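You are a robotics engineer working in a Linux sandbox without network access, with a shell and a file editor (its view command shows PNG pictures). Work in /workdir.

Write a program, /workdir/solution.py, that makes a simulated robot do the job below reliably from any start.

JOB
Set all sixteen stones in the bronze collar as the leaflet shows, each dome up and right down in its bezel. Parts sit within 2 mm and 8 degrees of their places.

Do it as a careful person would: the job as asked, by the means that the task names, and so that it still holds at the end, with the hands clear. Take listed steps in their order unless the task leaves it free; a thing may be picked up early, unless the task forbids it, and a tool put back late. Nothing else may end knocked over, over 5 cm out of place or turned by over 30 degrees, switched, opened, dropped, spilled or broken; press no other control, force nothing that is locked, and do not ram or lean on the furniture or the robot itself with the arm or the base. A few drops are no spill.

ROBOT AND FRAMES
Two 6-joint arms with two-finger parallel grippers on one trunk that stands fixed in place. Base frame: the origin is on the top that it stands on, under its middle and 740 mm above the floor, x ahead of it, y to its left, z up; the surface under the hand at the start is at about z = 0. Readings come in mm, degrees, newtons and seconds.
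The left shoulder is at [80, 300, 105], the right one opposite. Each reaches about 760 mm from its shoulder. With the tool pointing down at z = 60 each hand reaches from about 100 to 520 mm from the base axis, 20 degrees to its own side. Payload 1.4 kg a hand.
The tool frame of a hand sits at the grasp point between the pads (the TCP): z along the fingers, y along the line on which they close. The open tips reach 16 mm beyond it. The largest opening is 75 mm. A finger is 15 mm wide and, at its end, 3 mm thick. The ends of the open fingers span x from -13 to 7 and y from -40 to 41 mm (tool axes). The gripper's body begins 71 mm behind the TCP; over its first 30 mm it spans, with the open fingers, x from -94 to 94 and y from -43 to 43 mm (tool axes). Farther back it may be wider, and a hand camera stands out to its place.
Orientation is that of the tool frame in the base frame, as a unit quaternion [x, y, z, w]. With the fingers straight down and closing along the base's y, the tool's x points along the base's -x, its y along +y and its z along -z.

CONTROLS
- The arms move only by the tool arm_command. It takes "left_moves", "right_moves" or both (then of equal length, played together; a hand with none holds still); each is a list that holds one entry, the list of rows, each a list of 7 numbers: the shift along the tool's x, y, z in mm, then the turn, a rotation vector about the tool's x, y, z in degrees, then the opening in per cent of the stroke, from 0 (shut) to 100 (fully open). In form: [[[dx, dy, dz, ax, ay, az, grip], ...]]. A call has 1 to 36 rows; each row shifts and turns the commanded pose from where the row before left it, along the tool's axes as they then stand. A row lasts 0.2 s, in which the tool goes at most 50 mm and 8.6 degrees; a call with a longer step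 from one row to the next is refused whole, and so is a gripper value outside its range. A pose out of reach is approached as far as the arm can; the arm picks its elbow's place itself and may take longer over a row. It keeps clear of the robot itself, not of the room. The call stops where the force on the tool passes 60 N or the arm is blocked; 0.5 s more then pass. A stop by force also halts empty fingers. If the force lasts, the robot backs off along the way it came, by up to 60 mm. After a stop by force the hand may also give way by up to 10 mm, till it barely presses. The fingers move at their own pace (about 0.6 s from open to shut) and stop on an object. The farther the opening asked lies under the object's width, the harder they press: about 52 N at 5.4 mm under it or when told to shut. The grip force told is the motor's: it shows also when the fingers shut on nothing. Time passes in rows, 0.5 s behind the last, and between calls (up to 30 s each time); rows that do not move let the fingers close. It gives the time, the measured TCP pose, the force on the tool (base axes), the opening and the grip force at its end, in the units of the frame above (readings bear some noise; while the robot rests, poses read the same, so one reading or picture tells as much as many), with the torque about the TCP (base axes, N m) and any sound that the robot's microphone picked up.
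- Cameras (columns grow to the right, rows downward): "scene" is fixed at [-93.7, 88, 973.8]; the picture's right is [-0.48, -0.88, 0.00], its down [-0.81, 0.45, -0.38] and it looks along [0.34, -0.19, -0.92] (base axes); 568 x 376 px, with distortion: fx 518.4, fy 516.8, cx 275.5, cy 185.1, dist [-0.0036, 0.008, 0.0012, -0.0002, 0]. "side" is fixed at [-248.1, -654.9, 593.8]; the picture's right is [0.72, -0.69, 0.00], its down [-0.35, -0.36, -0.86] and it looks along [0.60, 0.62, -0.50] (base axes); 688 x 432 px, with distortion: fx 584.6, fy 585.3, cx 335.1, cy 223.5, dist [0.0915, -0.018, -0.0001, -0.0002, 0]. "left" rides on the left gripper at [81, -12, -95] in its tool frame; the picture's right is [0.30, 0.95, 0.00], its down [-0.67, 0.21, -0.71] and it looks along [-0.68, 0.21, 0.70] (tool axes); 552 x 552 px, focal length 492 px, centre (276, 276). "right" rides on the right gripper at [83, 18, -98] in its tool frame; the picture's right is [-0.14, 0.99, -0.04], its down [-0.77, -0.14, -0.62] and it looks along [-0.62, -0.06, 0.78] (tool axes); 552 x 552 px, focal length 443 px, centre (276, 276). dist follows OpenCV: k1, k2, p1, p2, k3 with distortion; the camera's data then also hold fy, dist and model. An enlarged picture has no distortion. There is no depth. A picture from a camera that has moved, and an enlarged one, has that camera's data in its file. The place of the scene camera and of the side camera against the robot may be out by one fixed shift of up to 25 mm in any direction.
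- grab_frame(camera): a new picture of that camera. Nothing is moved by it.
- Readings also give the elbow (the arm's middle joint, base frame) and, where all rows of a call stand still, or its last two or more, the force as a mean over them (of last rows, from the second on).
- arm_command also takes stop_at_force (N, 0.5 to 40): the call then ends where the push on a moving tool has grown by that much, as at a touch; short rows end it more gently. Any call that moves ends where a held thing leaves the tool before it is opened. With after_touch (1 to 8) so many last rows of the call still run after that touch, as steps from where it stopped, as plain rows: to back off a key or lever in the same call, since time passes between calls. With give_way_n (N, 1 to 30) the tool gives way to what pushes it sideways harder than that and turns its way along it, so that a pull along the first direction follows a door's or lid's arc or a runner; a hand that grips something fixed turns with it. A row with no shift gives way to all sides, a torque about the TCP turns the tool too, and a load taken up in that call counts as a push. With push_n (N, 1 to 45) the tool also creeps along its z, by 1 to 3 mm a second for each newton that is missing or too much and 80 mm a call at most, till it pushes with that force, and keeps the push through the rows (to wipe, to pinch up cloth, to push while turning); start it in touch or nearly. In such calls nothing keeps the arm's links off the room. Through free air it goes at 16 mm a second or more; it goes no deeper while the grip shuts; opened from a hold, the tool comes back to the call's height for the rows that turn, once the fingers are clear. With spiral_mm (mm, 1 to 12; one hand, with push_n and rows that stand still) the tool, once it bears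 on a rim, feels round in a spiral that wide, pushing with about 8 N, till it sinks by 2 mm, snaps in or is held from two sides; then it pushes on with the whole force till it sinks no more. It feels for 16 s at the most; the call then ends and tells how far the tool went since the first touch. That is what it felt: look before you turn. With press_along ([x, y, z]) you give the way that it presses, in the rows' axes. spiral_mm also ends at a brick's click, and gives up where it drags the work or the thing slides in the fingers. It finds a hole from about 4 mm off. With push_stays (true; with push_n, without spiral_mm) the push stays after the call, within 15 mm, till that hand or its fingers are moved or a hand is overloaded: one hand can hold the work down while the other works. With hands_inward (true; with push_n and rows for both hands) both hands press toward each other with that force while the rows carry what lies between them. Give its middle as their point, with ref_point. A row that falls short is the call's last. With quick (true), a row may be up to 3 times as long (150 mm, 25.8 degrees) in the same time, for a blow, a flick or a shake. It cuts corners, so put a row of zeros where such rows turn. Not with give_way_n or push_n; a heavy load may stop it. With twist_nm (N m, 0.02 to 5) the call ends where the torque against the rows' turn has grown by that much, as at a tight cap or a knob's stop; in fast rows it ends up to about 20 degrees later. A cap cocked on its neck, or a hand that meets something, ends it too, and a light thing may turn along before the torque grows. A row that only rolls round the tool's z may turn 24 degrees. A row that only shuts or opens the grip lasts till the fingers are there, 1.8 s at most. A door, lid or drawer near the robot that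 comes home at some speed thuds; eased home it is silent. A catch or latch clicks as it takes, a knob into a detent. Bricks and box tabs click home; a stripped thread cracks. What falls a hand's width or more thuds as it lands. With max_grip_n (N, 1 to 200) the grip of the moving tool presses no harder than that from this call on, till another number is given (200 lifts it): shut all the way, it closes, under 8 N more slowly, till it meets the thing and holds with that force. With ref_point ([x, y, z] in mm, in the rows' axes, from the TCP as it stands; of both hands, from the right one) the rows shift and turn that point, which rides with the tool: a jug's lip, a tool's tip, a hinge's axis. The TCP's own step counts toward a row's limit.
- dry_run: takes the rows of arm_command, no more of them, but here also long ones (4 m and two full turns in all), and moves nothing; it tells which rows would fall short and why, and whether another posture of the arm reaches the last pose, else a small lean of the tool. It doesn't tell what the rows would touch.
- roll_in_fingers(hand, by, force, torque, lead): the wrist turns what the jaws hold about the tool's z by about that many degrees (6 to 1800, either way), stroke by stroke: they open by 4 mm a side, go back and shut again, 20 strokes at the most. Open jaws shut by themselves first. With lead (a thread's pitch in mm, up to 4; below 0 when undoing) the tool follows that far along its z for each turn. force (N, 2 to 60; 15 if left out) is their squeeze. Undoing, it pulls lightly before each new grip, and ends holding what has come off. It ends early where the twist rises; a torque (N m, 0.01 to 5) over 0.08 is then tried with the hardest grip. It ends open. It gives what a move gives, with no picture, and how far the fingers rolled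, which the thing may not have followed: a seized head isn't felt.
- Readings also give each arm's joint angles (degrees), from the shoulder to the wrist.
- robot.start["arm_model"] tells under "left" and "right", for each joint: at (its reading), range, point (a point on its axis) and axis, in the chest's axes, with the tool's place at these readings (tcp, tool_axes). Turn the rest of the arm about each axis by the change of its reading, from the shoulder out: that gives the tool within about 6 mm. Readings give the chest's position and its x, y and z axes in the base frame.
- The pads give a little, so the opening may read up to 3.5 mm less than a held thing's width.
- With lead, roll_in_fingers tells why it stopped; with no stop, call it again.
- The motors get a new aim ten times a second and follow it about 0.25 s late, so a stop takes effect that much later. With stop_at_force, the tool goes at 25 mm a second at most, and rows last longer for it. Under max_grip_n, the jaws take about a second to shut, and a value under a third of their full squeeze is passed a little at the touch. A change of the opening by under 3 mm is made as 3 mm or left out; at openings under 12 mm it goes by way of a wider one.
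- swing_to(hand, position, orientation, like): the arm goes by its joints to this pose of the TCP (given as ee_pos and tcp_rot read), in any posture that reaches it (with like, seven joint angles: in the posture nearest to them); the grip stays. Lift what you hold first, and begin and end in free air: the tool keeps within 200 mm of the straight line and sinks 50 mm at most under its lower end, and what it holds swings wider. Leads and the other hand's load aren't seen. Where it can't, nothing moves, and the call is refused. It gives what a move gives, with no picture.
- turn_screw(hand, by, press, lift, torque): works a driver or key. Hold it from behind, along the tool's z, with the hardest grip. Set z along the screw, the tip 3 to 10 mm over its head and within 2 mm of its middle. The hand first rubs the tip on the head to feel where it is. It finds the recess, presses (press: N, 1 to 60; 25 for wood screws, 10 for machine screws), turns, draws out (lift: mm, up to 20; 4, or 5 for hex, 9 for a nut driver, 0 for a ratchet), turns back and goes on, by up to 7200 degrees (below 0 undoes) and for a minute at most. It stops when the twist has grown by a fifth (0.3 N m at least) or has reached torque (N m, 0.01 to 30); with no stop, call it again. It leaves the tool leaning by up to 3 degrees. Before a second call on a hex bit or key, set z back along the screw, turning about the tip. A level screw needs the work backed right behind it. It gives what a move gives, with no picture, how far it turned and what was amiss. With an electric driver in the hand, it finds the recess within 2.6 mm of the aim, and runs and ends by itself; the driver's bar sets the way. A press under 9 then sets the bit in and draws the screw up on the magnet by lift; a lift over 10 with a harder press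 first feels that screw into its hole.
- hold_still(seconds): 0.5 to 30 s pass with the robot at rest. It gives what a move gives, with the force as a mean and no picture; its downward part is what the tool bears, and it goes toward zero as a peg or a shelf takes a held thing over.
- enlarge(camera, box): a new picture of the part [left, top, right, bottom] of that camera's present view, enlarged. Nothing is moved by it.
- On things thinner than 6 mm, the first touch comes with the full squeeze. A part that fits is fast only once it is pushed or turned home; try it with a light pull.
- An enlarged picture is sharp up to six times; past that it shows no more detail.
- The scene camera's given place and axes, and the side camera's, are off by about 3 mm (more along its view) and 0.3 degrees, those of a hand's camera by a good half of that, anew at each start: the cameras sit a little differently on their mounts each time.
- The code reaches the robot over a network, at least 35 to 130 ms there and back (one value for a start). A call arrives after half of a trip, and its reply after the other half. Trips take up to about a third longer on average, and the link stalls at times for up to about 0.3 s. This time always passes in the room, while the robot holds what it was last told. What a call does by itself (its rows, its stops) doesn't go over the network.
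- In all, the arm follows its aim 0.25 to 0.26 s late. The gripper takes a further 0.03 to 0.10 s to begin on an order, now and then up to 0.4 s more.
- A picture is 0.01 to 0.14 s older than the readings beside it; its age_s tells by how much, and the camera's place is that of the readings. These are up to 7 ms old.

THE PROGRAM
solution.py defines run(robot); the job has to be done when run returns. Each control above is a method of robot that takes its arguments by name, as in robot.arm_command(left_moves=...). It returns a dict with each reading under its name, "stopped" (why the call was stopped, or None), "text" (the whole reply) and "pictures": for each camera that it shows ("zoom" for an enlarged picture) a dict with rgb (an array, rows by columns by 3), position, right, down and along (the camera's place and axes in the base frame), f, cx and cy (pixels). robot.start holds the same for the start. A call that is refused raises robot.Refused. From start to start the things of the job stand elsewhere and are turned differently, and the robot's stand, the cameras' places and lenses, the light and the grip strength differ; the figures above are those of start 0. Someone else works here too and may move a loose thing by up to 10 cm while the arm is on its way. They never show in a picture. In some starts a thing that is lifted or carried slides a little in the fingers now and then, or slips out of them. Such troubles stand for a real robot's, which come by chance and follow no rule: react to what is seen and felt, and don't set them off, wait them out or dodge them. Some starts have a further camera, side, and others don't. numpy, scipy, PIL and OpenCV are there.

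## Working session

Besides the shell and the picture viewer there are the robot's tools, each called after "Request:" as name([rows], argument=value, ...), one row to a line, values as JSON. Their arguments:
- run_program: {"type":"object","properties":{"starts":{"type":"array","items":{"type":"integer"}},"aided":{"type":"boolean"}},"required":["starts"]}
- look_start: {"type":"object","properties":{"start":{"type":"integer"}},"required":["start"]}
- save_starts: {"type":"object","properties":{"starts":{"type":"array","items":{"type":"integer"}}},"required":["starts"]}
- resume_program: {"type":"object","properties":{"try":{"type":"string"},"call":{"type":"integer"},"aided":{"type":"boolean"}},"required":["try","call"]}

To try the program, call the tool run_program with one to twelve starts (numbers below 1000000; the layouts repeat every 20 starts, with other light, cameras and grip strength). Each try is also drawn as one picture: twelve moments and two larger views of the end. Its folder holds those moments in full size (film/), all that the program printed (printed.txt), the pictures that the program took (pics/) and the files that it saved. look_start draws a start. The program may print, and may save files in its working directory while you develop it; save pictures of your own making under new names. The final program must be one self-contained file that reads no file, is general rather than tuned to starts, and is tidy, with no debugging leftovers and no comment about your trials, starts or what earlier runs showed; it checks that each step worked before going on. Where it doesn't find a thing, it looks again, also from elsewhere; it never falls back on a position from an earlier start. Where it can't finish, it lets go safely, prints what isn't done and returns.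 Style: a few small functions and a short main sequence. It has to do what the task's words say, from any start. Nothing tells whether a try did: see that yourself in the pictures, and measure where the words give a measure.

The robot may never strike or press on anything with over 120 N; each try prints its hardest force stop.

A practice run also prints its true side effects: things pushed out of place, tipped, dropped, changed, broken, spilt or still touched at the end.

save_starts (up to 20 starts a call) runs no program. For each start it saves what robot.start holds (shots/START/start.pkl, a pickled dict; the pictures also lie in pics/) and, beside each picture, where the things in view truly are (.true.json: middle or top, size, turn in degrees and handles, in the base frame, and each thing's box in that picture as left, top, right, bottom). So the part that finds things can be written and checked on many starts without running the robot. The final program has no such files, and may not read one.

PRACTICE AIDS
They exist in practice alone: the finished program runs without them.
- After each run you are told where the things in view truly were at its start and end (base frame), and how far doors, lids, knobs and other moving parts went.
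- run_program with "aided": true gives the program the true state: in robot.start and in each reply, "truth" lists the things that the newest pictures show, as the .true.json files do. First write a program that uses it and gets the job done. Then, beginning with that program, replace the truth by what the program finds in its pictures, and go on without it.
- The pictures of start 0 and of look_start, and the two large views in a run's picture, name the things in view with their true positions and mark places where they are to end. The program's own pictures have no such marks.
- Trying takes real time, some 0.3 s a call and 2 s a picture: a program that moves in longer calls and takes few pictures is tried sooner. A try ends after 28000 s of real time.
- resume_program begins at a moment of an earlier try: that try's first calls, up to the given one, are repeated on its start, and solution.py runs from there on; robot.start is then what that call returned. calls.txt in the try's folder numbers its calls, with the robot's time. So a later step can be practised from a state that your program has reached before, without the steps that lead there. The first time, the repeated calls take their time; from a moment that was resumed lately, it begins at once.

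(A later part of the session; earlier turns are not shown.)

```bash
cd /workdir && cat src/p9a_plan.py src/p9b_handle.py
```

```text
# ---------------------------------------------------------------- planning

HOVER = 22.0
PICK_GAP, RELEASE_GAP = 9.0, 5.0
TIP_MIDDLE, TIP_HALF = 1.0, 6.0


@dataclass(eq=False)
class Hold:
    """The tool's pose in a stone's axes; slant is its angle from the dome's axis."""
    tool: np.ndarray
    width: float
    slant: float
    cost: float
    can_set: bool


@dataclass
class Move:
    cost: float
    arm: Arm
    stone: Stone
    hold: Hold


@cache
def holds(cut, scale):
    """All the ways to hold a stone by its sides or faces; those from the dome's side cost least."""
    waist, found = shift(0, cut.waist * scale, 0), []
    points, normals = resample(cut.outline - (0, cut.waist), 360)
    for axes in [turn(Z, spin) for spin in range(0, 360, 15)] + [turn(X, 90), turn(X, -90)]:
        closing, by_sides = axes[:3, Y], axes[Z, Z] > 0.5
        width = 2 * np.abs(apply(inv(waist), cut.body * scale) @ closing).max()
        wedge = by_sides * max(angle_between(normals[np.argmax(unit(points) @ way)], way)
                               for way in (closing[:2], -closing[:2]))
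        for pitch in range(-180, 180, 5) if wedge < 32 else ():
            rotation = axes @ turn(Y, pitch)
            slant = tilt(rotation)
            shallow = min(1.5, 2 - TIP_HALF * math.sin(math.radians(slant))) if slant < 21 else 1.5
            for depth, can_set in ((shallow, wedge < 8 and slant < 21), (4.5, False)):
                tool = waist @ rotation @ DOWN @ shift(-TIP_MIDDLE, 0, depth - TIP)
                found.append(Hold(tool, width, slant, slant + 0.4 * wedge + 0.7 * width - depth, can_set))
    return found


def rough_holds(body, lying):
    """Holds from above that pay no heed to the faces, to get a stone out of a tight spot."""
    found = []
    for yaw in range(0, 360, 10):
        level = inv(lying) @ shift(*lying[:3, 3]) @ turn(Z, yaw)
        along = body @ level[:3, Y]
        near, far = (body[side > side.max() - 0.5].mean(0) for side in (-along, along))
        cost = 35 + tilt(lying) + 0.6 * angle_between(far - near, level[:3, Y]) + 0.7 * np.ptp(along)
        for pitch, depth in product((0, 15, -15, 30, -30), (5, 2.5)):
            tool = shift(*(near + far) / 2) @ level @ turn(Y, pitch) @ DOWN @ shift(-TIP_MIDDLE, 0, depth - TIP)
            found.append(Hold(tool, np.ptp(along), 180, cost + 0.3 * abs(pitch) - depth, False))
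    return found


def backed_off(tool, height):
    """The tool, raised in the plane of its pads."""
    return shift(*height * unit(UP - tool[Z, Y] * tool[:3, Y])) @ tool


def awkwardness(arm, tool, width, boxes, least=1.0):
    """How cramped it is to come down to this pose and leave again; infinite if it can't be done."""
    if tool[Z, Z] > -0.7 or abs(tool[Z, Y]) > 0.55 or joint_room(inverse(arm.side, tool)) < -6:
        return math.inf
    repeats = sum(distance(tool, old) < 40 and np.linalg.norm(twist(inv(old) @ tool)[3:]) < 25 for old in arm.mishaps)
    cost = 25 * abs(tool[Z, Y]) + 12 * repeats
    for height in (0, HOVER):
        q = arm.solve(backed_off(tool, height))
        if joint_room(q) < max(least, -1.5) or (room := clearance(arm, q, width, boxes)) < least:
            return math.inf
        cost += 2 * max(0, 4 - room) + 0.3 * max(0, 11 - joint_room(q)) + 0.3 * max(0, 62 - q[2]) + 0.01 * abs(q[5])
    return cost


def best_seat(scene, arm, bezel, grip, width, least=1.0, limit=math.inf):
    """Of the turns in which a stone fits its bezel, the handiest for this grip: its cost and the seat."""
    boxes = scene.obstacles(bezel, *(s for s in scene.stones if distance(s.pose, scene.collar @ bezel.seat) < 10))
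    seats = [bezel.seat @ turn(Z, spin) for spin in range(0, 360, max(30, 360 // bezel.cut.turns))]
    costs = [awkwardness(arm, scene.collar @ seat @ grip, width + RELEASE_GAP, boxes, least) for seat in seats]
    for cost, seat in sorted(zip(costs, seats), key=lambda option: option[0]):
        if cost < limit and arm.can_work_at(scene.collar @ seat @ grip, width + RELEASE_GAP):
            return cost, seat
    return math.inf, None


def best_move(scene, stone, lying, bezel=None, slant=180, least=1.0):
    """The best way to take up a stone that lies so; with a bezel, one in which it can be set at once."""
    boxes, best = scene.obstacles(stone), Move(math.inf, None, stone, None)
    rough = rough_holds(scene.body(stone.cut), lying) if slant == 180 and not bezel else []
    options = sorted(holds(stone.cut, scene.scale) + rough, key=lambda hold: hold.cost)
    for hold, arm in product(options, scene.nearest_arms(lying[:3, 3])):
        if hold.cost + 3 > best.cost:
            break
        if hold.slant <= slant and (hold.can_set or not bezel):
            tool = lying @ hold.tool
            cost = hold.cost + awkwardness(arm, tool, hold.width + PICK_GAP, boxes, least)
            if cost >= best.cost or clearance(arm, arm.solve(tool), hold.width, boxes) < min(least + 2, 0):
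                continue
            if bezel:
                cost += best_seat(scene, arm, bezel, hold.tool, hold.width, limit=best.cost - cost)[0]
            if cost < best.cost - 0.5 and arm.can_work_at(tool, hold.width + PICK_GAP):
                best = Move(cost, arm, stone, hold)
    return best if best.arm else None


def free_places(scene, near):
    """Level places with room for a stone, the nearest first."""
    places = scene.ground(grid(np.arange(150, 440, 10), np.arange(-340, 341, 10)))
    taken = [bounds(stone.pose, scene.body(stone.cut)) for stone in scene.stones] + scene.furniture()
    free = gaps(places + 5 * UP, taken) > 36
    for step in lifted(polar(27, np.arange(0, 360, 30))):
        free &= np.abs(scene.ground(places + step) - places)[:, Z] < 1
    outline = np.float32(apply(scene.collar, lifted(COLLAR * scene.scale))[:, :2])
    chosen = []
    for place in sorted(places[free], key=lambda place: math.dist(place, near)):
        off_collar = cv2.pointPolygonTest(outline, place[:2], True) < -30
        if off_collar and all(math.dist(place, other) > 38 for other in chosen):
            chosen.append(place)
    return chosen


def resting(body, rotation):
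    """The pose in which a body, turned so, touches the ground under the origin."""
    return pose(rotation[:3, :3], -(body @ rotation[Z, :3]).min() * UP)


def releases(body, held):
    """Poses from which a held stone settles on its foot, side or dome, each with the pose that it settles in."""
    options = []
    for pitch in range(-40, 41, 5):
        released = resting(body, turn(Y, pitch) @ DOWN @ held)
        lean = (tilt(released) + 45) % 90 - 45
        settled = resting(body, untwist(np.r_[0, 0, 0, lean * unit(np.cross(released[:3, Z], UP))]) @ released)
        outcome = tilt(settled) if abs(lean) < 29 else 200
        options.append((outcome + abs(lean) + released[Z, 3] + 0.1 * abs(pitch), released, settled))
    return [option[1:] for option in sorted(options, key=lambda option: option[0])]


def put_downs(scene, arm, near):
    """Ways to put the held stone down, the more upright the sooner: the tool's pose, and how the stone will lie."""
    boxes, places, held = scene.obstacles(), free_places(scene, near), arm.load.pose
    for (released, settled), place in product(releases(scene.body(arm.load.cut), held), places):
        facing = math.degrees(math.atan2(place[Y] - 300 * arm.side, place[X] - 60))
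        for yaw in (0, 30, -30, 60, -60, 90, -90):
            frame = shift(*place) @ turn(Z, facing + yaw)
            if awkwardness(arm, frame @ released @ inv(held), arm.read("width") + 12, boxes, 0.5) < 12:
                yield frame @ released @ inv(held), frame @ settled


def helps(scene, stone, lying, bezel):
    """Whether a stone that lies so can be set, or be turned further toward upright."""
    if tilt(lying) < 45:
        return best_move(scene, stone, lying, bezel, 11, 3.0) is not None
    return best_move(scene, stone, lying, slant=tilt(lying) - 33) is not None


# ---------------------------------------------------------------- handling stones

GRIP_FORCE = 25
SEATED_FIT, SEAT_PLAY = 0.47, 1.4


def spot_stone(scene, arm, stone, expected, guesses, sigma):
    """A stone's fit in one close view; the guesses at how it has moved, and sigma, are in the tool's axes."""
    sighting = sight(scene, arm, stone.kind, expected[:3, 3])
    tool = sighting.view.tool
    expected = tool @ stone.pose if stone is arm.load else expected
    pivot = pose(tool[:3, :3], apply(expected, (0, stone.cut.waist * scene.scale, 0)))
    local = inv(pivot) @ expected
    body = apply(local, scene.body(stone.cut))
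    fits = [refine([sighting], body, pivot @ guess, sigma, 0.01, (1.6, 1.2, 0.8, 0.8)) for guess in guesses]
    best = max(fits, key=lambda fit: fit.score - 0.02 * np.linalg.norm(twist(inv(pivot) @ fit.pose)))
    return Fit(inv(tool) @ best.pose @ local, best.score, best.seen)


def holding(arm):
    return arm.opening == 0 and arm.read("width") > 8


def check_load(scene, arm):
    """See how the stone sits between the pads, along which it may have slid or turned."""
    if not holding(arm):
        raise Trouble("the stone is not in the fingers")
    across = unit(np.cross((arm.load.pose - arm.eye)[:3, 3], (0, 1, 0)))
    guesses = [shift(*slide * across) @ turn(Y, pitch)
               for slide in (-4, -2.3, -1, 0, 1, 2.3, 4) for pitch in (-12, 0, 12)]
    spin = 0.7 if arm.load.cut in (SQUARE, HEXAGON) else 3
    fit = spot_stone(scene, arm, arm.load, arm.tool() @ arm.load.pose, guesses, (0.6, 0.2, 0.6, 0.5, 1.2, spin))
    if fit.score > GOOD_FIT:
        arm.load.pose = fit.pose


def lift(arm, tool, height):
    """Rise from this pose by the height, or as far as the joints allow."""
    higher = (backed_off(tool, step) for step in np.arange(2, height + 1, 2))
    arm.go([tool, *takewhile(lambda above: joint_room(arm.solve(above)) > -2, higher)][-1])


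def pick(scene, move):
    arm, stone, grip = move.arm, move.stone, move.hold.tool
    arm.set_opening(move.hold.width + PICK_GAP)
    scene.last_handled = stone.pose[:3, 3]
    try:
        travel(scene, arm, backed_off(stone.pose @ grip, HOVER))
    finally:
        scene.stones.remove(stone)
    guesses = [shift(*step, 0) for step in grid(*[(-3.2, -1.5, 0, 1.5, 3.2)] * 2)]
    fit = spot_stone(scene, arm, stone, stone.pose, guesses, (1.2, 1.2, 0.4, 1, 1, 2))
    if fit.seen > 0.4:
        if fit.score < GOOD_FIT:
            raise Trouble("the stone no longer lies as it did")
        stone.pose = arm.tool() @ fit.pose
    arm.settle(backed_off(stone.pose @ grip, 12), 1.5)
    arm.go(backed_off(stone.pose @ grip, 3), 5)
    if arm.settle(backed_off(stone.pose @ grip, 0.4), 1.0) > 3:
        raise Trouble("the fingers did not get round the stone")
    offset = (inv(arm.tool()) @ stone.pose - inv(grip))[:3, 3] * (1, 0, 1)
    arm.set_opening(0, GRIP_FORCE)
    if not holding(arm) or arm.read("width") > move.hold.width + 3:
        let_go(arm)
        raise Trouble("the fingers missed the stone")
    arm.load = Stone(stone.kind, stone.cut, shift(*offset) @ inv(grip))
    lift(arm, arm.tool(), 30)
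    check_load(scene, arm)


def let_go(arm, gap=12.0):
    arm.load = None
    arm.set_opening(arm.read("width") + gap)
    tool = arm.tool()
    with suppress(Trouble):  # The robot may end this move where the stone leaves the fingers.
        arm.go(backed_off(tool, 12), 4)
    lift(arm, tool, HOVER + 4)


def put_down(scene, arm, bezel=None):
    """Lay the held stone on a free place; with a bezel, so that it is a step nearer to being set."""
    near = arm.tool()[:3, 3] * (1, 0.5, 0) if bezel else np.array([280, 220 * arm.side, 0])
    helpful = (tool for tool, lying in islice(put_downs(scene, arm, near), 400)
               if bezel and helps(scene, arm.load, lying, bezel))
    for tool in islice(chain(helpful, (tool for tool, _ in put_downs(scene, arm, near))), 12):
        if arm.can_work_at(tool, 45) and reach_posture(scene, arm, arm.solve(backed_off(tool, HOVER))):
            scene.last_handled = (tool @ arm.load.pose)[:3, 3]
            if arm.settle(backed_off(tool, 8), 2.5) > 4:
                raise Trouble("something lies where the stone was to go")
            for height in (2, 0):
                arm.go(backed_off(tool, height), 4)
            let_go(arm)
            return
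    raise Trouble("there is no place to put the stone down")


def seen_collar(scene, arm):
    """The collar's pose as this hand's camera sees it from here; the known pose itself if it isn't seen."""
    view = arm.look()
    view.hide(scene.bodies(), 1.5)
    collar, _, share = track_collar(view, scene.collar, scene.scale, (14, 7, 3, 3), 1.0)
    return collar if share > 0.55 else scene.collar


def hover_over(scene, arm, bezel):
    """Carry the held stone over its bezel; give the seat that it is turned for."""
    cost, seat = best_seat(scene, arm, bezel, inv(arm.load.pose), arm.read("width"), -1.5)
    if cost == math.inf:
        raise Trouble("the stone can't be set as it is held")
    travel(scene, arm, shift(0, 0, HOVER) @ scene.collar @ seat @ inv(arm.load.pose))
    return seat


def seating_pose(scene, arm, collar, seat):
    """The pose of the tool that seats the stone, after a fresh look at how it is held."""
    check_load(scene, arm)
    return pose((scene.collar @ seat)[:3, :3], (collar @ seat)[:3, 3]) @ inv(arm.load.pose)


def lower_into(scene, arm, seat, goal):
    """Lower the stone until it is felt to go in, a little further aside at each try."""
    for attempt, aside in enumerate(((0, 0), (0, 0), (1.5, 0), (-1.5, 0), (0, 1.2), (0, -1.2))):
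        arm.go(shift(0, 0, 11) @ goal, 5)
        if arm.settle(shift(0, 0, 8) @ goal, 1.5) > 4:
            break
        goal = seating_pose(scene, arm, seen_collar(scene, arm), seat)
        x, y = goal[:2, :2] @ aside
        arm.settle(shift(x, y, 6) @ goal, 0.8)
        for height in (3, 0, -1.5):
            arm.go(shift(x, y, height) @ goal, 2)
        if arm.tool()[Z, 3] - goal[Z, 3] < 2.4 + 0.2 * attempt:
            return
    raise Trouble("the stone does not go into its bezel")


def set_stone(scene, arm, bezel):
    seat = hover_over(scene, arm, bezel)
    collar = seen_collar(scene, arm)
    if collar is scene.collar:
        relocate_collar(scene)
        seat = hover_over(scene, arm, bezel)
        collar = seen_collar(scene, arm)
    lower_into(scene, arm, seat, seating_pose(scene, arm, collar, seat))
    scene.last_handled = (collar @ seat)[:3, 3]
    let_go(arm, RELEASE_GAP)
    bezel.filled = True
    arm.set_opening(45)
    if not looks_seated(scene, arm, bezel, seen_collar(scene, arm)):
        examine_bezel(scene, bezel)


def looks_seated(scene, arm, bezel, collar):
    """Whether the outline that shows above the rim is that of a stone which sits dome up and right down."""
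    seat, body = collar @ bezel.seat, scene.body(bezel.cut)
    sighting = sight(scene, arm, bezel.kind, seat[:3, 3])
    whole, top = (sighting.view.cover(apply(seat, part), 2 * sighting.scale)
                  for part in (body, np.maximum(body, (-np.inf, -np.inf, 1))))
    sighting.view.hidden |= whole & ~top
    fit, flipped = (refine([sighting], body, seat @ turn(Y, flip), (0.6, 0.6, 0.6, 2, 2, 2), 0.01) for flip in (0, 180))
    return fit.score > max(SEATED_FIT, flipped.score - 0.1) and distance(fit.pose, seat) < SEAT_PLAY


def examine_bezel(scene, bezel):
    """Settle a doubt about a set stone from three sides; a stone that isn't seated counts as loose again."""
    point, eyes, verdicts = (scene.collar @ bezel.seat)[:3, 3], [], []
    scene.stones = [stone for stone in scene.stones
                    if stone.kind != bezel.kind or math.dist(stone.pose[:3, 3], point) > 9]
    while len(eyes) < 3 and (arm := face_anew(scene, point, 45, eyes)):
        verdicts.append(looks_seated(scene, arm, bezel, seen_collar(scene, arm)))
    bezel.filled = sum(verdicts) >= 2
    if not bezel.filled:
        inspect(scene, bezel.kind, point)


def recover(scene):
    """After a mishap: get the hand clear, see whether the block has moved, and lay down what is still held."""
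    arm = scene.working
    arm.mishaps.append(arm.tool())
    with suppress(Trouble):
        arm.go(arm.tool())
        lift(arm, arm.tool(), scene.table() + CARRY_HEIGHT - arm.tool()[Z, 3])
    if arm.load and not holding(arm):
        scene.last_handled, arm.load = (arm.tool() @ arm.load.pose)[:3, 3], None
    with suppress(Trouble):
        relocate_collar(scene)
    if arm.load:
        with suppress(Trouble):
            put_down(scene, arm)


def advance(scene, bezel):
    """One move toward filling a bezel: set its stone, or else turn it, pass it over, or make room round it."""
    if scene.working.load:
        raise Trouble("the hand is not free")
    if scene.misses(bezel.kind):
        find_again(scene, bezel.kind)
    stones = [stone for stone in scene.stones if (stone.kind, stone.cut) == (bezel.kind, bezel.cut)]
    if not stones:
        raise Lost("the stone was not found")
    first = [stone for stone in scene.stones if distance(stone.pose, scene.collar @ bezel.seat) < 30] or stones
    neighbours = [other for other in scene.stones if any(distance(other.pose, s.pose) < 45 for s in first)]
    fitting = [stone for stone in first if stone in stones]
    for candidates, target, least in ((fitting, bezel, 1), (first, None, 1), (neighbours, None, 1),
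                                      (first, None, -2), (first, None, -5)):
        moves = [best_move(scene, stone, stone.pose, target, least=least) for stone in candidates]
        if any(moves):
            move = min(filter(None, moves), key=lambda move: move.cost)
            pick(scene, move)
            if target:
                set_stone(scene, move.arm, bezel)
            else:
                put_down(scene, move.arm, bezel if move.stone in stones else None)
            return
    scene.stones = [stone for stone in scene.stones if stone not in neighbours]
    scene.last_handled = first[0].pose[:3, 3]
    raise Trouble("the stone can't be reached")


def fill(scene, bezel):
    """Work on a bezel until its stone is set, or else stop the job there."""
    attempts = losses = 0
    while not bezel.filled:
        attempts += 1
        if attempts > 18 or losses > 1:
            raise Trouble(f"a {bezel.kind} {bezel.cut.name} could not be set")
        try:
            if attempts % 8 == 0 and not scene.working.load:
                examine_bezel(scene, bezel)
            else:
                advance(scene, bezel)
        except Trouble as trouble:
            print(f"{bezel.kind} {bezel.cut.name}: {trouble}")
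            losses += isinstance(trouble, Lost)
            recover(scene)


def check_collar(scene):
    """Look at all set stones from the left and from the right, and closely at those that leave a doubt."""
    relocate_collar(scene)
    middle, filled, sure = apply(scene.collar, COLLAR_MIDDLE), [b for b in scene.bezels if b.filled], Counter()
    for arm in scene.nearest_arms(np.zeros(3)):
        if any(aim_camera(scene, arm, middle, reach, toward((-0.3, 0.8 * arm.side, 1))) for reach in (340, 280)):
            collar = seen_collar(scene, arm)
            sure.update(bezel for bezel in filled if looks_seated(scene, arm, bezel, collar))
    for bezel in filled:
        if sure[bezel] < 2:
            examine_bezel(scene, bezel)


def set_all(scene):
    for bezel in scene.bezels:
        fill(scene, bezel)
    check_collar(scene)
    if not all(bezel.filled for bezel in scene.bezels):
        raise Trouble("not all stones are seated")


def withdraw(scene):
    if scene.working.load:
        recover(scene)
    travel(scene, scene.working, parking(scene.working))


def insist(step, scene):
    """Try a step up to three times; tell whether it worked."""
    for _ in range(3):
        try:
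            step(scene)
            return True
        except Trouble as trouble:
            print(f"{step.__name__}: {trouble}")
    return False


def make_room(scene):
    for arm in scene.arms[::-1]:
        scene.working = arm
        arm.go(parking(arm), 30)


def run(robot):
    scene = Scene(robot)
    done = all(insist(step, scene) for step in (make_room, calibrate, read_leaflet, take_stock, set_all))
    insist(withdraw, scene)
    left = [f"{bezel.kind} {bezel.cut.name}" for bezel in scene.bezels if not bezel.filled]
    print("All sixteen stones are set." if done else f"Not done. Not set or not checked: {', '.join(left) or 'all'}.")
```

```bash
cd /workdir && cat src/p3_arm.py src/p5_scene.py
```

```text
# ---------------------------------------------------------------- the arms

UPPER_ARM, FOREARM, WRIST_DROP = 264.0, (245.0, 60.0), 74.0
DOWN = turn(Y, 180)
WRIST_TO_TOOL = shift(-44, 0, -166.3) @ DOWN
# The ranges within which moves are planned, and how far a correction may go beyond them.
JOINT_LOW = np.array([-135, -75, 39, -84, 8, -114])
JOINT_HIGH = np.array([150, 105, 171, 84, 172, 114])
JOINT_SLACK = np.array([3, 3, 12, 3, 3, 3])
GREATEST_LAG = np.array([6, 6, 6, 1.5, 1.5, 1.5])
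BASE_PLAY = 0.11
FRICTION_LAG = np.array([0.14, 0.18, 0.23, 0.18, 0.14, 0.17])
FORCE_LIMIT = 32
STROKE = 75.0
TIP = 16.0
# A finger from its tip up: z, least x, greatest x and thickness, in the tool's axes.
FINGER = ((16, -5, 7, 2.7), (-6, -30, 7, 7), (-50, -90, 10, 28), (-72, -90, 10, 28))


def link_frames(side, q):
    """Frames of the hand's pitch link and of the tool; side is 1 for the left arm, else -1."""
    pitch = (shift(60, 300 * side, 105) @ turn(Z, -side * q[0]) @ shift(20, 0, 0) @ turn(Y, q[1])
             @ shift(0, 0, UPPER_ARM) @ turn(Y, q[2] - 90) @ shift(FOREARM[0], 0, FOREARM[1])
             @ turn(Y, q[3] - 90) @ shift(0, 0, -WRIST_DROP))
    return pitch, pitch @ turn(X, side * (q[4] - 90)) @ turn(Z, side * q[5]) @ WRIST_TO_TOOL


def forward(side, q):
    return link_frames(side, q)[1]


def inverse(side, tool):
    """Joint angles for a tool pose; out of reach, those of the stretched arm."""
    wrist = tool @ inv(WRIST_TO_TOOL)
    x, y, z = wrist[:3, 3] - (60, 300 * side, 105)
    swing = math.degrees(math.atan2(y, x))
    R = turn(Z, -swing) @ wrist
    pitch, lean, roll = math.atan2(R[0, 2], R[2, 2]), math.asin(-R[1, 2]), math.atan2(R[1, 0], R[1, 1])
    out, up = math.hypot(x, y) - 20 + WRIST_DROP * math.sin(pitch), z + WRIST_DROP * math.cos(pitch)
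    span, fore = math.hypot(out, up), math.hypot(*FOREARM)
    rise = math.acos(np.clip((UPPER_ARM ** 2 + span ** 2 - fore ** 2) / (2 * UPPER_ARM * span), -1, 1))
    bend = math.acos(np.clip((span ** 2 - UPPER_ARM ** 2 - fore ** 2) / (2 * UPPER_ARM * fore), -1, 1))
    shoulder, elbow = math.atan2(out, up) - rise, bend + math.atan2(FOREARM[1], FOREARM[0])
    return np.degrees([-side * math.radians(swing), shoulder, elbow, pitch + math.pi - shoulder - elbow,
                       math.pi / 2 + side * lean, side * roll])


def joint_room(q):
    return min((q - JOINT_LOW).min(), (JOINT_HIGH - q).min())


def finger_bodies(width):
    """Convex pieces of the fingers and the palm, in the tool's axes."""
    bodies = [np.array([(x, sign * (width / 2 + out), z) for z, x0, x1, thick in pair
                        for x in (x0, x1) for out in (0, thick)])
              for sign in (1, -1) for pair in zip(FINGER, FINGER[1:])]
    return bodies + [grid((-90, 5), (-45, 45), (-58, -72))]


class Arm:
    """One arm, with a model of how its true pose differs from its readings."""

    # Spread of the errors: base pose, offsets of joints 2 to 6, wrist sag, camera bracket.
    ERROR_SIGMA = np.array([4, 4, 4, 1, 1, 3, 1, 1, 3, 3, 3, 0.6, 0.6, 2.5, 2.5, 2.5, 0.25, 0.25, 0.25])

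    def __init__(self, robot, hand):
        self.robot, self.hand, self.side = robot, hand, 1 if hand == "left" else -1
        self.reply = robot.start
        picture = robot.start["pictures"][hand]
        axes = Rotation.from_matrix(np.transpose(robot.start["arm_model"][hand]["tool_axes"]))
        self.aim = pose(axes.as_matrix(), self.read("ee_pos"))
        self.bracket = inv(self.aim) @ camera_pose(picture)
        self.eye = self.bracket.copy()
        self.white = np.ones(3)
        self.lens = View(picture, self.eye, self.white)
        self.errors = np.zeros(len(self.ERROR_SIGMA))
        self.play = 0.0
        self.opening = STROKE
        self.load = None
        self.rested = True
        self.mishaps = []

    def read(self, name):
        return self.reply[f"{self.hand}_{name}"]

    def reading(self):
        return pose(Rotation.from_quat(self.read("tcp_rot")).as_matrix(), self.read("ee_pos"))

    def joints(self):
        return inverse(self.side, self.reading())

    def faults(self, q, play, errors):
        """The true base's offset, the joints' offsets and the true camera bracket."""
        sag = np.sin(np.radians([q[1] + q[2] + q[3] - 180, q[4] - 90])) * errors[11:13]
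        base = shift(60, 300 * self.side, 105)
        offsets = np.array([play, *errors[6:8], *errors[8:10] - sag, errors[10]])
        return base @ untwist(errors) @ inv(base), offsets, self.bracket @ untwist(errors[13:])

    def camera_at(self, q, play=0.0, errors=None):
        base, offsets, bracket = self.faults(q, play, self.errors if errors is None else errors)
        return base @ forward(self.side, q + offsets) @ bracket

    def tool(self):
        """Where the tool truly is."""
        return self.camera_at(self.joints(), self.play) @ inv(self.eye)

    def solve(self, tool):
        """The joint readings at which the tool truly has this pose."""
        base, offsets, bracket = self.faults(inverse(self.side, tool), 0.0, self.errors)
        q = inverse(self.side, inv(base) @ tool @ self.eye @ inv(bracket))
        return q - self.faults(q - offsets, 0.0, self.errors)[1]

    def line(self, start, goal, step):
        """Joint angles along a straight way on which the hand turns as the joints allow."""
        first, last = forward(self.side, start), forward(self.side, goal)
        count = math.ceil(max(distance(first, last) / step, np.abs(goal - start).max() / 6, 1))
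        way = []
        for share in np.arange(1, count + 1) / count:
            q = start + share * (goal - start)
            tool = forward(self.side, q)
            tool[:3, 3] = first[:3, 3] + share * (last - first)[:3, 3]
            way.append(np.clip(inverse(self.side, tool), np.minimum(q, JOINT_LOW - 2), np.maximum(q, JOINT_HIGH + 2)))
        return way

    def send(self, control, rows, width, **options):
        moves = [[[*map(float, row), float(100 * min(1, width / STROKE))] for row in rows]]
        try:
            return control(**{f"{self.hand}_moves": moves}, **options)
        except self.robot.Refused as refusal:
            raise Trouble(f"a move was refused: {refusal}") from refusal

    def rehearse(self, tools, width):
        rows = [twist(inv(a) @ b) for a, b in zip([self.aim, *tools], tools)]
        return self.send(self.robot.dry_run, rows, width)["text"]

    def can_follow(self, way, width):
        """Whether the robot's guard against touching itself lets the arm go this way."""
        tools = [forward(self.side, q) for q in way[::-math.ceil(len(way) / 36)][::-1]]
        return "fall short" not in self.rehearse(tools, width)

    def can_work_at(self, tool, width):
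        """Whether that guard leaves some room to spare at this pose and above it."""
        tool = forward(self.side, self.solve(tool))
        inward = min(np.array([(60, 300 * self.side), (0, 0)]) - tool[:2, 3], key=np.linalg.norm)
        probes = [shift(*6 * unit(inward), z) @ tool for z in (-2, 30)] if np.linalg.norm(inward) < 225 else []
        return not any("no clear posture" in self.rehearse([probe], width) for probe in probes)

    def play_rows(self, rows, **options):
        before = self.joints()[0]
        self.reply = self.send(self.robot.arm_command, rows, self.opening, **options)
        self.play = np.clip(self.play + before - self.joints()[0], -BASE_PLAY, BASE_PLAY)
        self.rested = False
        if self.reply["stopped"] or "out of reach" in self.reply["text"]:
            self.aim = self.reading()
            raise Trouble(f"a move ended early: {self.reply['stopped'] or 'out of reach'}")

    def rows_along(self, way):
        rows, last = [], self.aim
        for tool in (forward(self.side, q) for q in way):
            step = twist(inv(last) @ tool)
            parts = math.ceil(max(np.linalg.norm(step[:3]) / 48, np.linalg.norm(step[3:]) / 8.4, 1))
            stops = [untwist(step * i / parts) for i in range(parts + 1)]
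            rows += [twist(inv(a) @ b) for a, b in zip(stops, stops[1:])]
            last = tool
        return rows

    def follow(self, way):
        """Move through these joint angles; half of what the soft joints leave over is made up in the next move."""
        lead = FRICTION_LAG * np.tanh(10 * (way[-1] - [self.joints(), *way][-5:][0]))
        rows, force = self.rows_along(np.array([*way, way[-1]]) + lead), np.linalg.norm(self.read("contact_force"))
        for i in range(0, len(rows), 36):
            self.play_rows(rows[i:i + 36])
        miss = twist(inv(forward(self.side, way[-1])) @ self.reading())
        self.aim = forward(self.side, way[-1] + lead) @ untwist(0.5 * np.clip(miss, -GREATEST_LAG, GREATEST_LAG))
        if np.linalg.norm(miss[:3]) > 25 or np.linalg.norm(miss[3:]) > 7:
            raise Trouble("a move fell short")
        if np.linalg.norm(self.read("contact_force")) > max(FORCE_LIMIT, force):
            raise Trouble("the hand met something")

    def go(self, tool, step=8.0):
        goal = self.solve(tool)
        if np.any(goal < JOINT_LOW - JOINT_SLACK) or np.any(goal > JOINT_HIGH + JOINT_SLACK):
            raise Trouble("a pose is out of reach")
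        self.follow(self.line(self.joints(), goal, step))

    def settle(self, tool, within):
        """Go to a pose, and again while the tool rests too far off; tell how far off it ends."""
        for _ in range(3):
            self.go(tool)
            if distance(self.tool(), tool) < within:
                break
        return distance(self.tool(), tool)

    def set_opening(self, width, force=200):
        self.opening = float(np.clip(width, 0, STROKE))
        self.play_rows(np.zeros((2, 6)), max_grip_n=force)
        return self.read("width")

    def look(self, point=None, radius=0.0):
        """A picture from the hand: all of it, or enlarged round a point."""
        if not self.rested:
            self.reply, self.rested = self.robot.hold_still(seconds=0.5), True
        height, width = self.lens.hidden.shape
        box = [0, 0, width, height]
        if point is not None:
            self.lens.camera = self.tool() @ self.eye
            half = int(np.clip(radius * self.lens.px_per_mm(point), width / 12, min(width, height) / 2))
            u, v = np.clip(self.lens.project(point), half, (width - half, height - half))
            box = [int(u) - half, int(v) - half, int(u) + half, int(v) + half]
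        picture = self.robot.enlarge(camera=self.hand, box=box)["pictures"]["zoom"]
        q = inverse(self.side, camera_pose(picture) @ inv(self.bracket))
        view = View(picture, self.camera_at(q, self.play), self.white)
        view.joints, view.play, view.tool = q, self.play, view.camera @ inv(self.eye)
        view.hide([apply(view.tool, body) for body in finger_bodies(self.read("width"))], 1.0)
        return view

    def sight(self):
        """The line of sight through the half of the picture that is free of the fingers, in the tool's axes."""
        return unit(self.eye[:3, :3] @ (0, -0.26, 1))

    def gazing(self, point, rotation, reach):
        return shift(*point) @ rotation @ shift(*-(self.eye[:3, 3] + reach * self.sight()))


# ---------------------------------------------------------------- the bench, and ways through it

COLLAR_HEIGHT, PAD_DEPTH, TRAY_HEIGHT = 31.2, 1.5, 9.0
BLOCK_LOW, BLOCK_HIGH = np.array([-145, -148, -COLLAR_HEIGHT]), np.array([145, 42, -PAD_DEPTH])
CARRY_HEIGHT = 88.0


@dataclass(eq=False)
class Stone:
    """A loose stone; while it is held, its pose is in the tool's axes."""
    kind: str
    cut: Cut
    pose: np.ndarray


@dataclass(eq=False)
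class Bezel:
    """A place for a stone; the seat is the set stone's pose in the collar's axes."""
    kind: str
    cut: Cut
    seat: np.ndarray
    filled: bool = False


class Scene:
    """What is known of the bench; the leaflet is given a wide berth until it has been seen."""

    def __init__(self, robot):
        self.arms = [Arm(robot, "left"), Arm(robot, "right")]
        self.working = None
        self.collar, self.scale = None, 1.0
        self.leaflet = box(shift(400, 0, 0) @ turn(Y, 20), (0, -270, 0), (200, 270, 400))
        self.trays, self.stones, self.bezels = [], [], []
        self.last_handled = np.array([300.0, 0, 0])

    def table(self):
        return 0.0 if self.collar is None else self.collar[Z, 3] - COLLAR_HEIGHT * self.scale

    def body(self, cut):
        return cut.body * self.scale

    def bodies(self):
        """The bodies of all known stones: loose, set or held."""
        places = [(stone.cut, stone.pose) for stone in self.stones]
        places += [(bezel.cut, self.collar @ bezel.seat) for bezel in self.bezels if bezel.filled]
        places += [(arm.load.cut, arm.tool() @ arm.load.pose) for arm in self.arms if arm.load]
        return [apply(place, self.body(cut)) for cut, place in places]

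    def block(self):
        if self.collar is None:
            return box(np.eye(4), (90, -290, 0), (470, 230, 50))
        return box(self.collar, BLOCK_LOW * self.scale, BLOCK_HIGH * self.scale)

    def furniture(self):
        """The leaflet, the mast and the feet of the arms."""
        floor = shift(0, 0, self.table())
        feet = [box(floor @ shift(60, y, 0), (-55, -117, 0), (50, 117, 70)) for y in (300, -300)]
        return [self.leaflet, box(floor, (-55, -55, 0), (55, 55, 110)), box(floor, (-90, -25, 0), (25, 25, 900)), *feet]

    def obstacles(self, *without):
        boxes = [box(shift(0, 0, self.table()), (-500, -900, -100), (900, 900, -1)), self.block()]
        boxes += [bounds(stone.pose, self.body(stone.cut)) for stone in self.stones if stone not in without]
        for bezel in (bezel for bezel in self.bezels if bezel not in without):
            body = bezel.cut.body
            rim = np.minimum(body + RIM_WIDTH * np.sign(body), (np.inf, np.inf, RIM_HEIGHT - HALF_HEIGHT))
            boxes.append(bounds(self.collar @ bezel.seat, (body if bezel.filled else rim) * self.scale))
        return boxes + self.trays + self.furniture()

    def ground(self, points):
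        """The points, let down on the table, a tray or the block."""
        points = lifted(np.asarray(points)[:, :2], self.table() + 2)
        on_block, on_tray = gaps(points, [self.block()]) < 0, gaps(points, [self.block()] + self.trays) < 0
        height = np.where(on_block, (COLLAR_HEIGHT - PAD_DEPTH) * self.scale, TRAY_HEIGHT * on_tray)
        return points + np.outer(height - 2, UP)

    def nearest_arms(self, point):
        return sorted(self.arms, key=lambda arm: -arm.side * point[Y] - 80 * (arm is self.working))

    def misses(self, kind):
        """Whether fewer loose stones of this kind are known than are still to be set."""
        wanted = Counter(bezel.cut for bezel in self.bezels if bezel.kind == kind and not bezel.filled)
        return bool(wanted - Counter(stone.cut for stone in self.stones if stone.kind == kind))


def finger_points():
    zs, *columns = np.array(FINGER[::-1], float).T
    levels = [(z, *(np.interp(z, zs, c) for c in columns)) for z in (16, 11, 5, -3, -14, -30, -50, -72)]
    return np.array([(x, y, z) for z, x0, x1, thick in levels for x in np.linspace(x0, x1, 4) for y in (0, thick)])


FINGER_POINTS = finger_points()


def clearance(arm, q, width, boxes):
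    """The least room that the hand and its load have at these joint angles, from the boxes and the robot."""
    camera = arm.camera_at(q)
    tool, pitch = camera @ inv(arm.eye), link_frames(arm.side, q)[0]
    finger = FINGER_POINTS + (0, width / 2, 0)
    local = np.vstack([finger, finger * (1, -1, 1), (-44, 0, -100), (20, 0, -105)])
    points = np.vstack([apply(tool, local), camera[:3, 3], apply(pitch, [(0, 0, 0), (65, 0, 0), (0, 0, 74)])])
    radii = np.r_[0.06 * (TIP - local[:-2, Z]), 50, 20, 24, 45, 48, 55]
    shoulder = shift(60, 300 * arm.side, 105) @ turn(Z, -arm.side * q[0]) @ shift(20, 0, 0)
    robot = [box(shoulder, (-62, -46, -110), (36, 46, 36)),
             box(shoulder @ turn(Y, q[1]), (-34, -40, 0), (34, 40, UPPER_ARM)),
             box(shift(60, -300 * arm.side, 0) @ turn(Z, -30 * arm.side), (-50, -60, 70), (300, 60, 500))]
    return (gaps(points, boxes + robot) - radii).min()


def free_ways(scene, arm, goal, width):
    """Joint angles along free ways to the goal: straight, over the top, or by the middle of the arm's range."""
    start, boxes = arm.joints(), scene.obstacles()
    ends = [(forward(arm.side, q), clearance(arm, q, width, boxes)) for q in (start, goal)]

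    def free(q, flare):
        tool = forward(arm.side, q)
        needed = min(room - 2.5 + flare * distance(tool, end) for end, room in ends)
        return clearance(arm, q, width, boxes) > min(needed, 20 if arm.load else 14)

    def raised(q, height, over=None):
        tool = arm.camera_at(q) @ inv(arm.eye)
        tool[:3, 3] = *(tool[:2, 3] if over is None else over), max(tool[Z, 3], scene.table() + height)
        return np.clip(arm.solve(tool), JOINT_LOW, JOINT_HIGH)

    def detours():
        yield []
        for x, height in product((None, 280, 220, 340), CARRY_HEIGHT + np.array([0, 25, 60, 100])):
            middle = [] if x is None else [raised(q, height, (x, 220 * arm.side)) for q in (start, goal)]
            yield [raised(start, height), *middle, raised(goal, height)]
            if middle:
                yield middle

    for flare, detour in ((flare, detour) for flare in (0.12, 0.03) for detour in detours()):
        stops = [start, *detour, goal]
        way = [q for a, b in zip(stops, stops[1:]) if np.abs(a - b).max() > 0.05 for q in arm.line(a, b, 25)]
        if all(free(q, flare) for q in way):
            yield way or [goal]


def parking(arm):
    return shift(250, 410 * arm.side, 170) @ turn(Z, 30 * arm.side) @ turn(Y, -15) @ DOWN


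def reach_posture(scene, arm, q):
    """Go to these joint angles, with the other arm out of the way; tell whether there was a way."""
    width = max(arm.opening, arm.read("width"))
    for way in islice(free_ways(scene, arm, q, width), 12):
        if scene.working is not arm:
            travel(scene, scene.working, parking(scene.working))
            scene.working = arm
        if arm.can_follow(way, width):
            arm.follow(way)
            return True
    return False


def travel(scene, arm, tool):
    if not reach_posture(scene, arm, np.clip(arm.solve(tool), JOINT_LOW, JOINT_HIGH)):
        arm.mishaps.append(tool)
        raise Trouble("there is no free way for the hand")


GAZES = np.array([turn(Z, yaw) @ turn(Y, pitch) @ turn(X, lean) @ DOWN for yaw, pitch, lean in
                  product(range(-180, 180, 15), range(-60, 31, 10), (-25, -12, 0, 12, 25))])


def blocked(point, sights, boxes):
    """How much of a stone at this point is hidden from each direction, from 0 to 1."""
    probes = point + sights[:, None] * np.array([12, 18, 26, 36, 50, 70, 100, 140])[:, None]
    return ramp(gaps(probes.reshape(-1, 3), boxes).reshape(len(sights), -1).min(1), 8, -4)


def aim_camera(scene, arm, point, reach, cost):
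    """Bring the camera to face a point; cost rates the directions from the point to the camera."""
    boxes, now, options = scene.obstacles(), arm.joints(), []
    ratings = cost(GAZES[:, :3, :3] @ -arm.sight()) + 12 * np.abs(GAZES[:, Z, Y])
    for i in np.argsort(ratings):
        if len(options) > 7 and ratings[i] > min(option[0] for option in options):
            break
        tool = arm.gazing(point, GAZES[i], reach)
        if joint_room(inverse(arm.side, tool)) > -6:
            q = arm.solve(tool)
            if joint_room(q) > 0 and clearance(arm, q, STROKE, boxes) > 18:
                options.append((ratings[i] + 0.08 * np.abs(q - now).max(), q))
    reached = any(reach_posture(scene, arm, q) for _, q in sorted(options, key=lambda option: option[0])[:8])
    if reached and not arm.load and arm.opening < STROKE:
        arm.set_opening(STROKE)
    return reached


def toward(direction):
    return lambda sights: angle_between(sights, np.asarray(direction, float))
```

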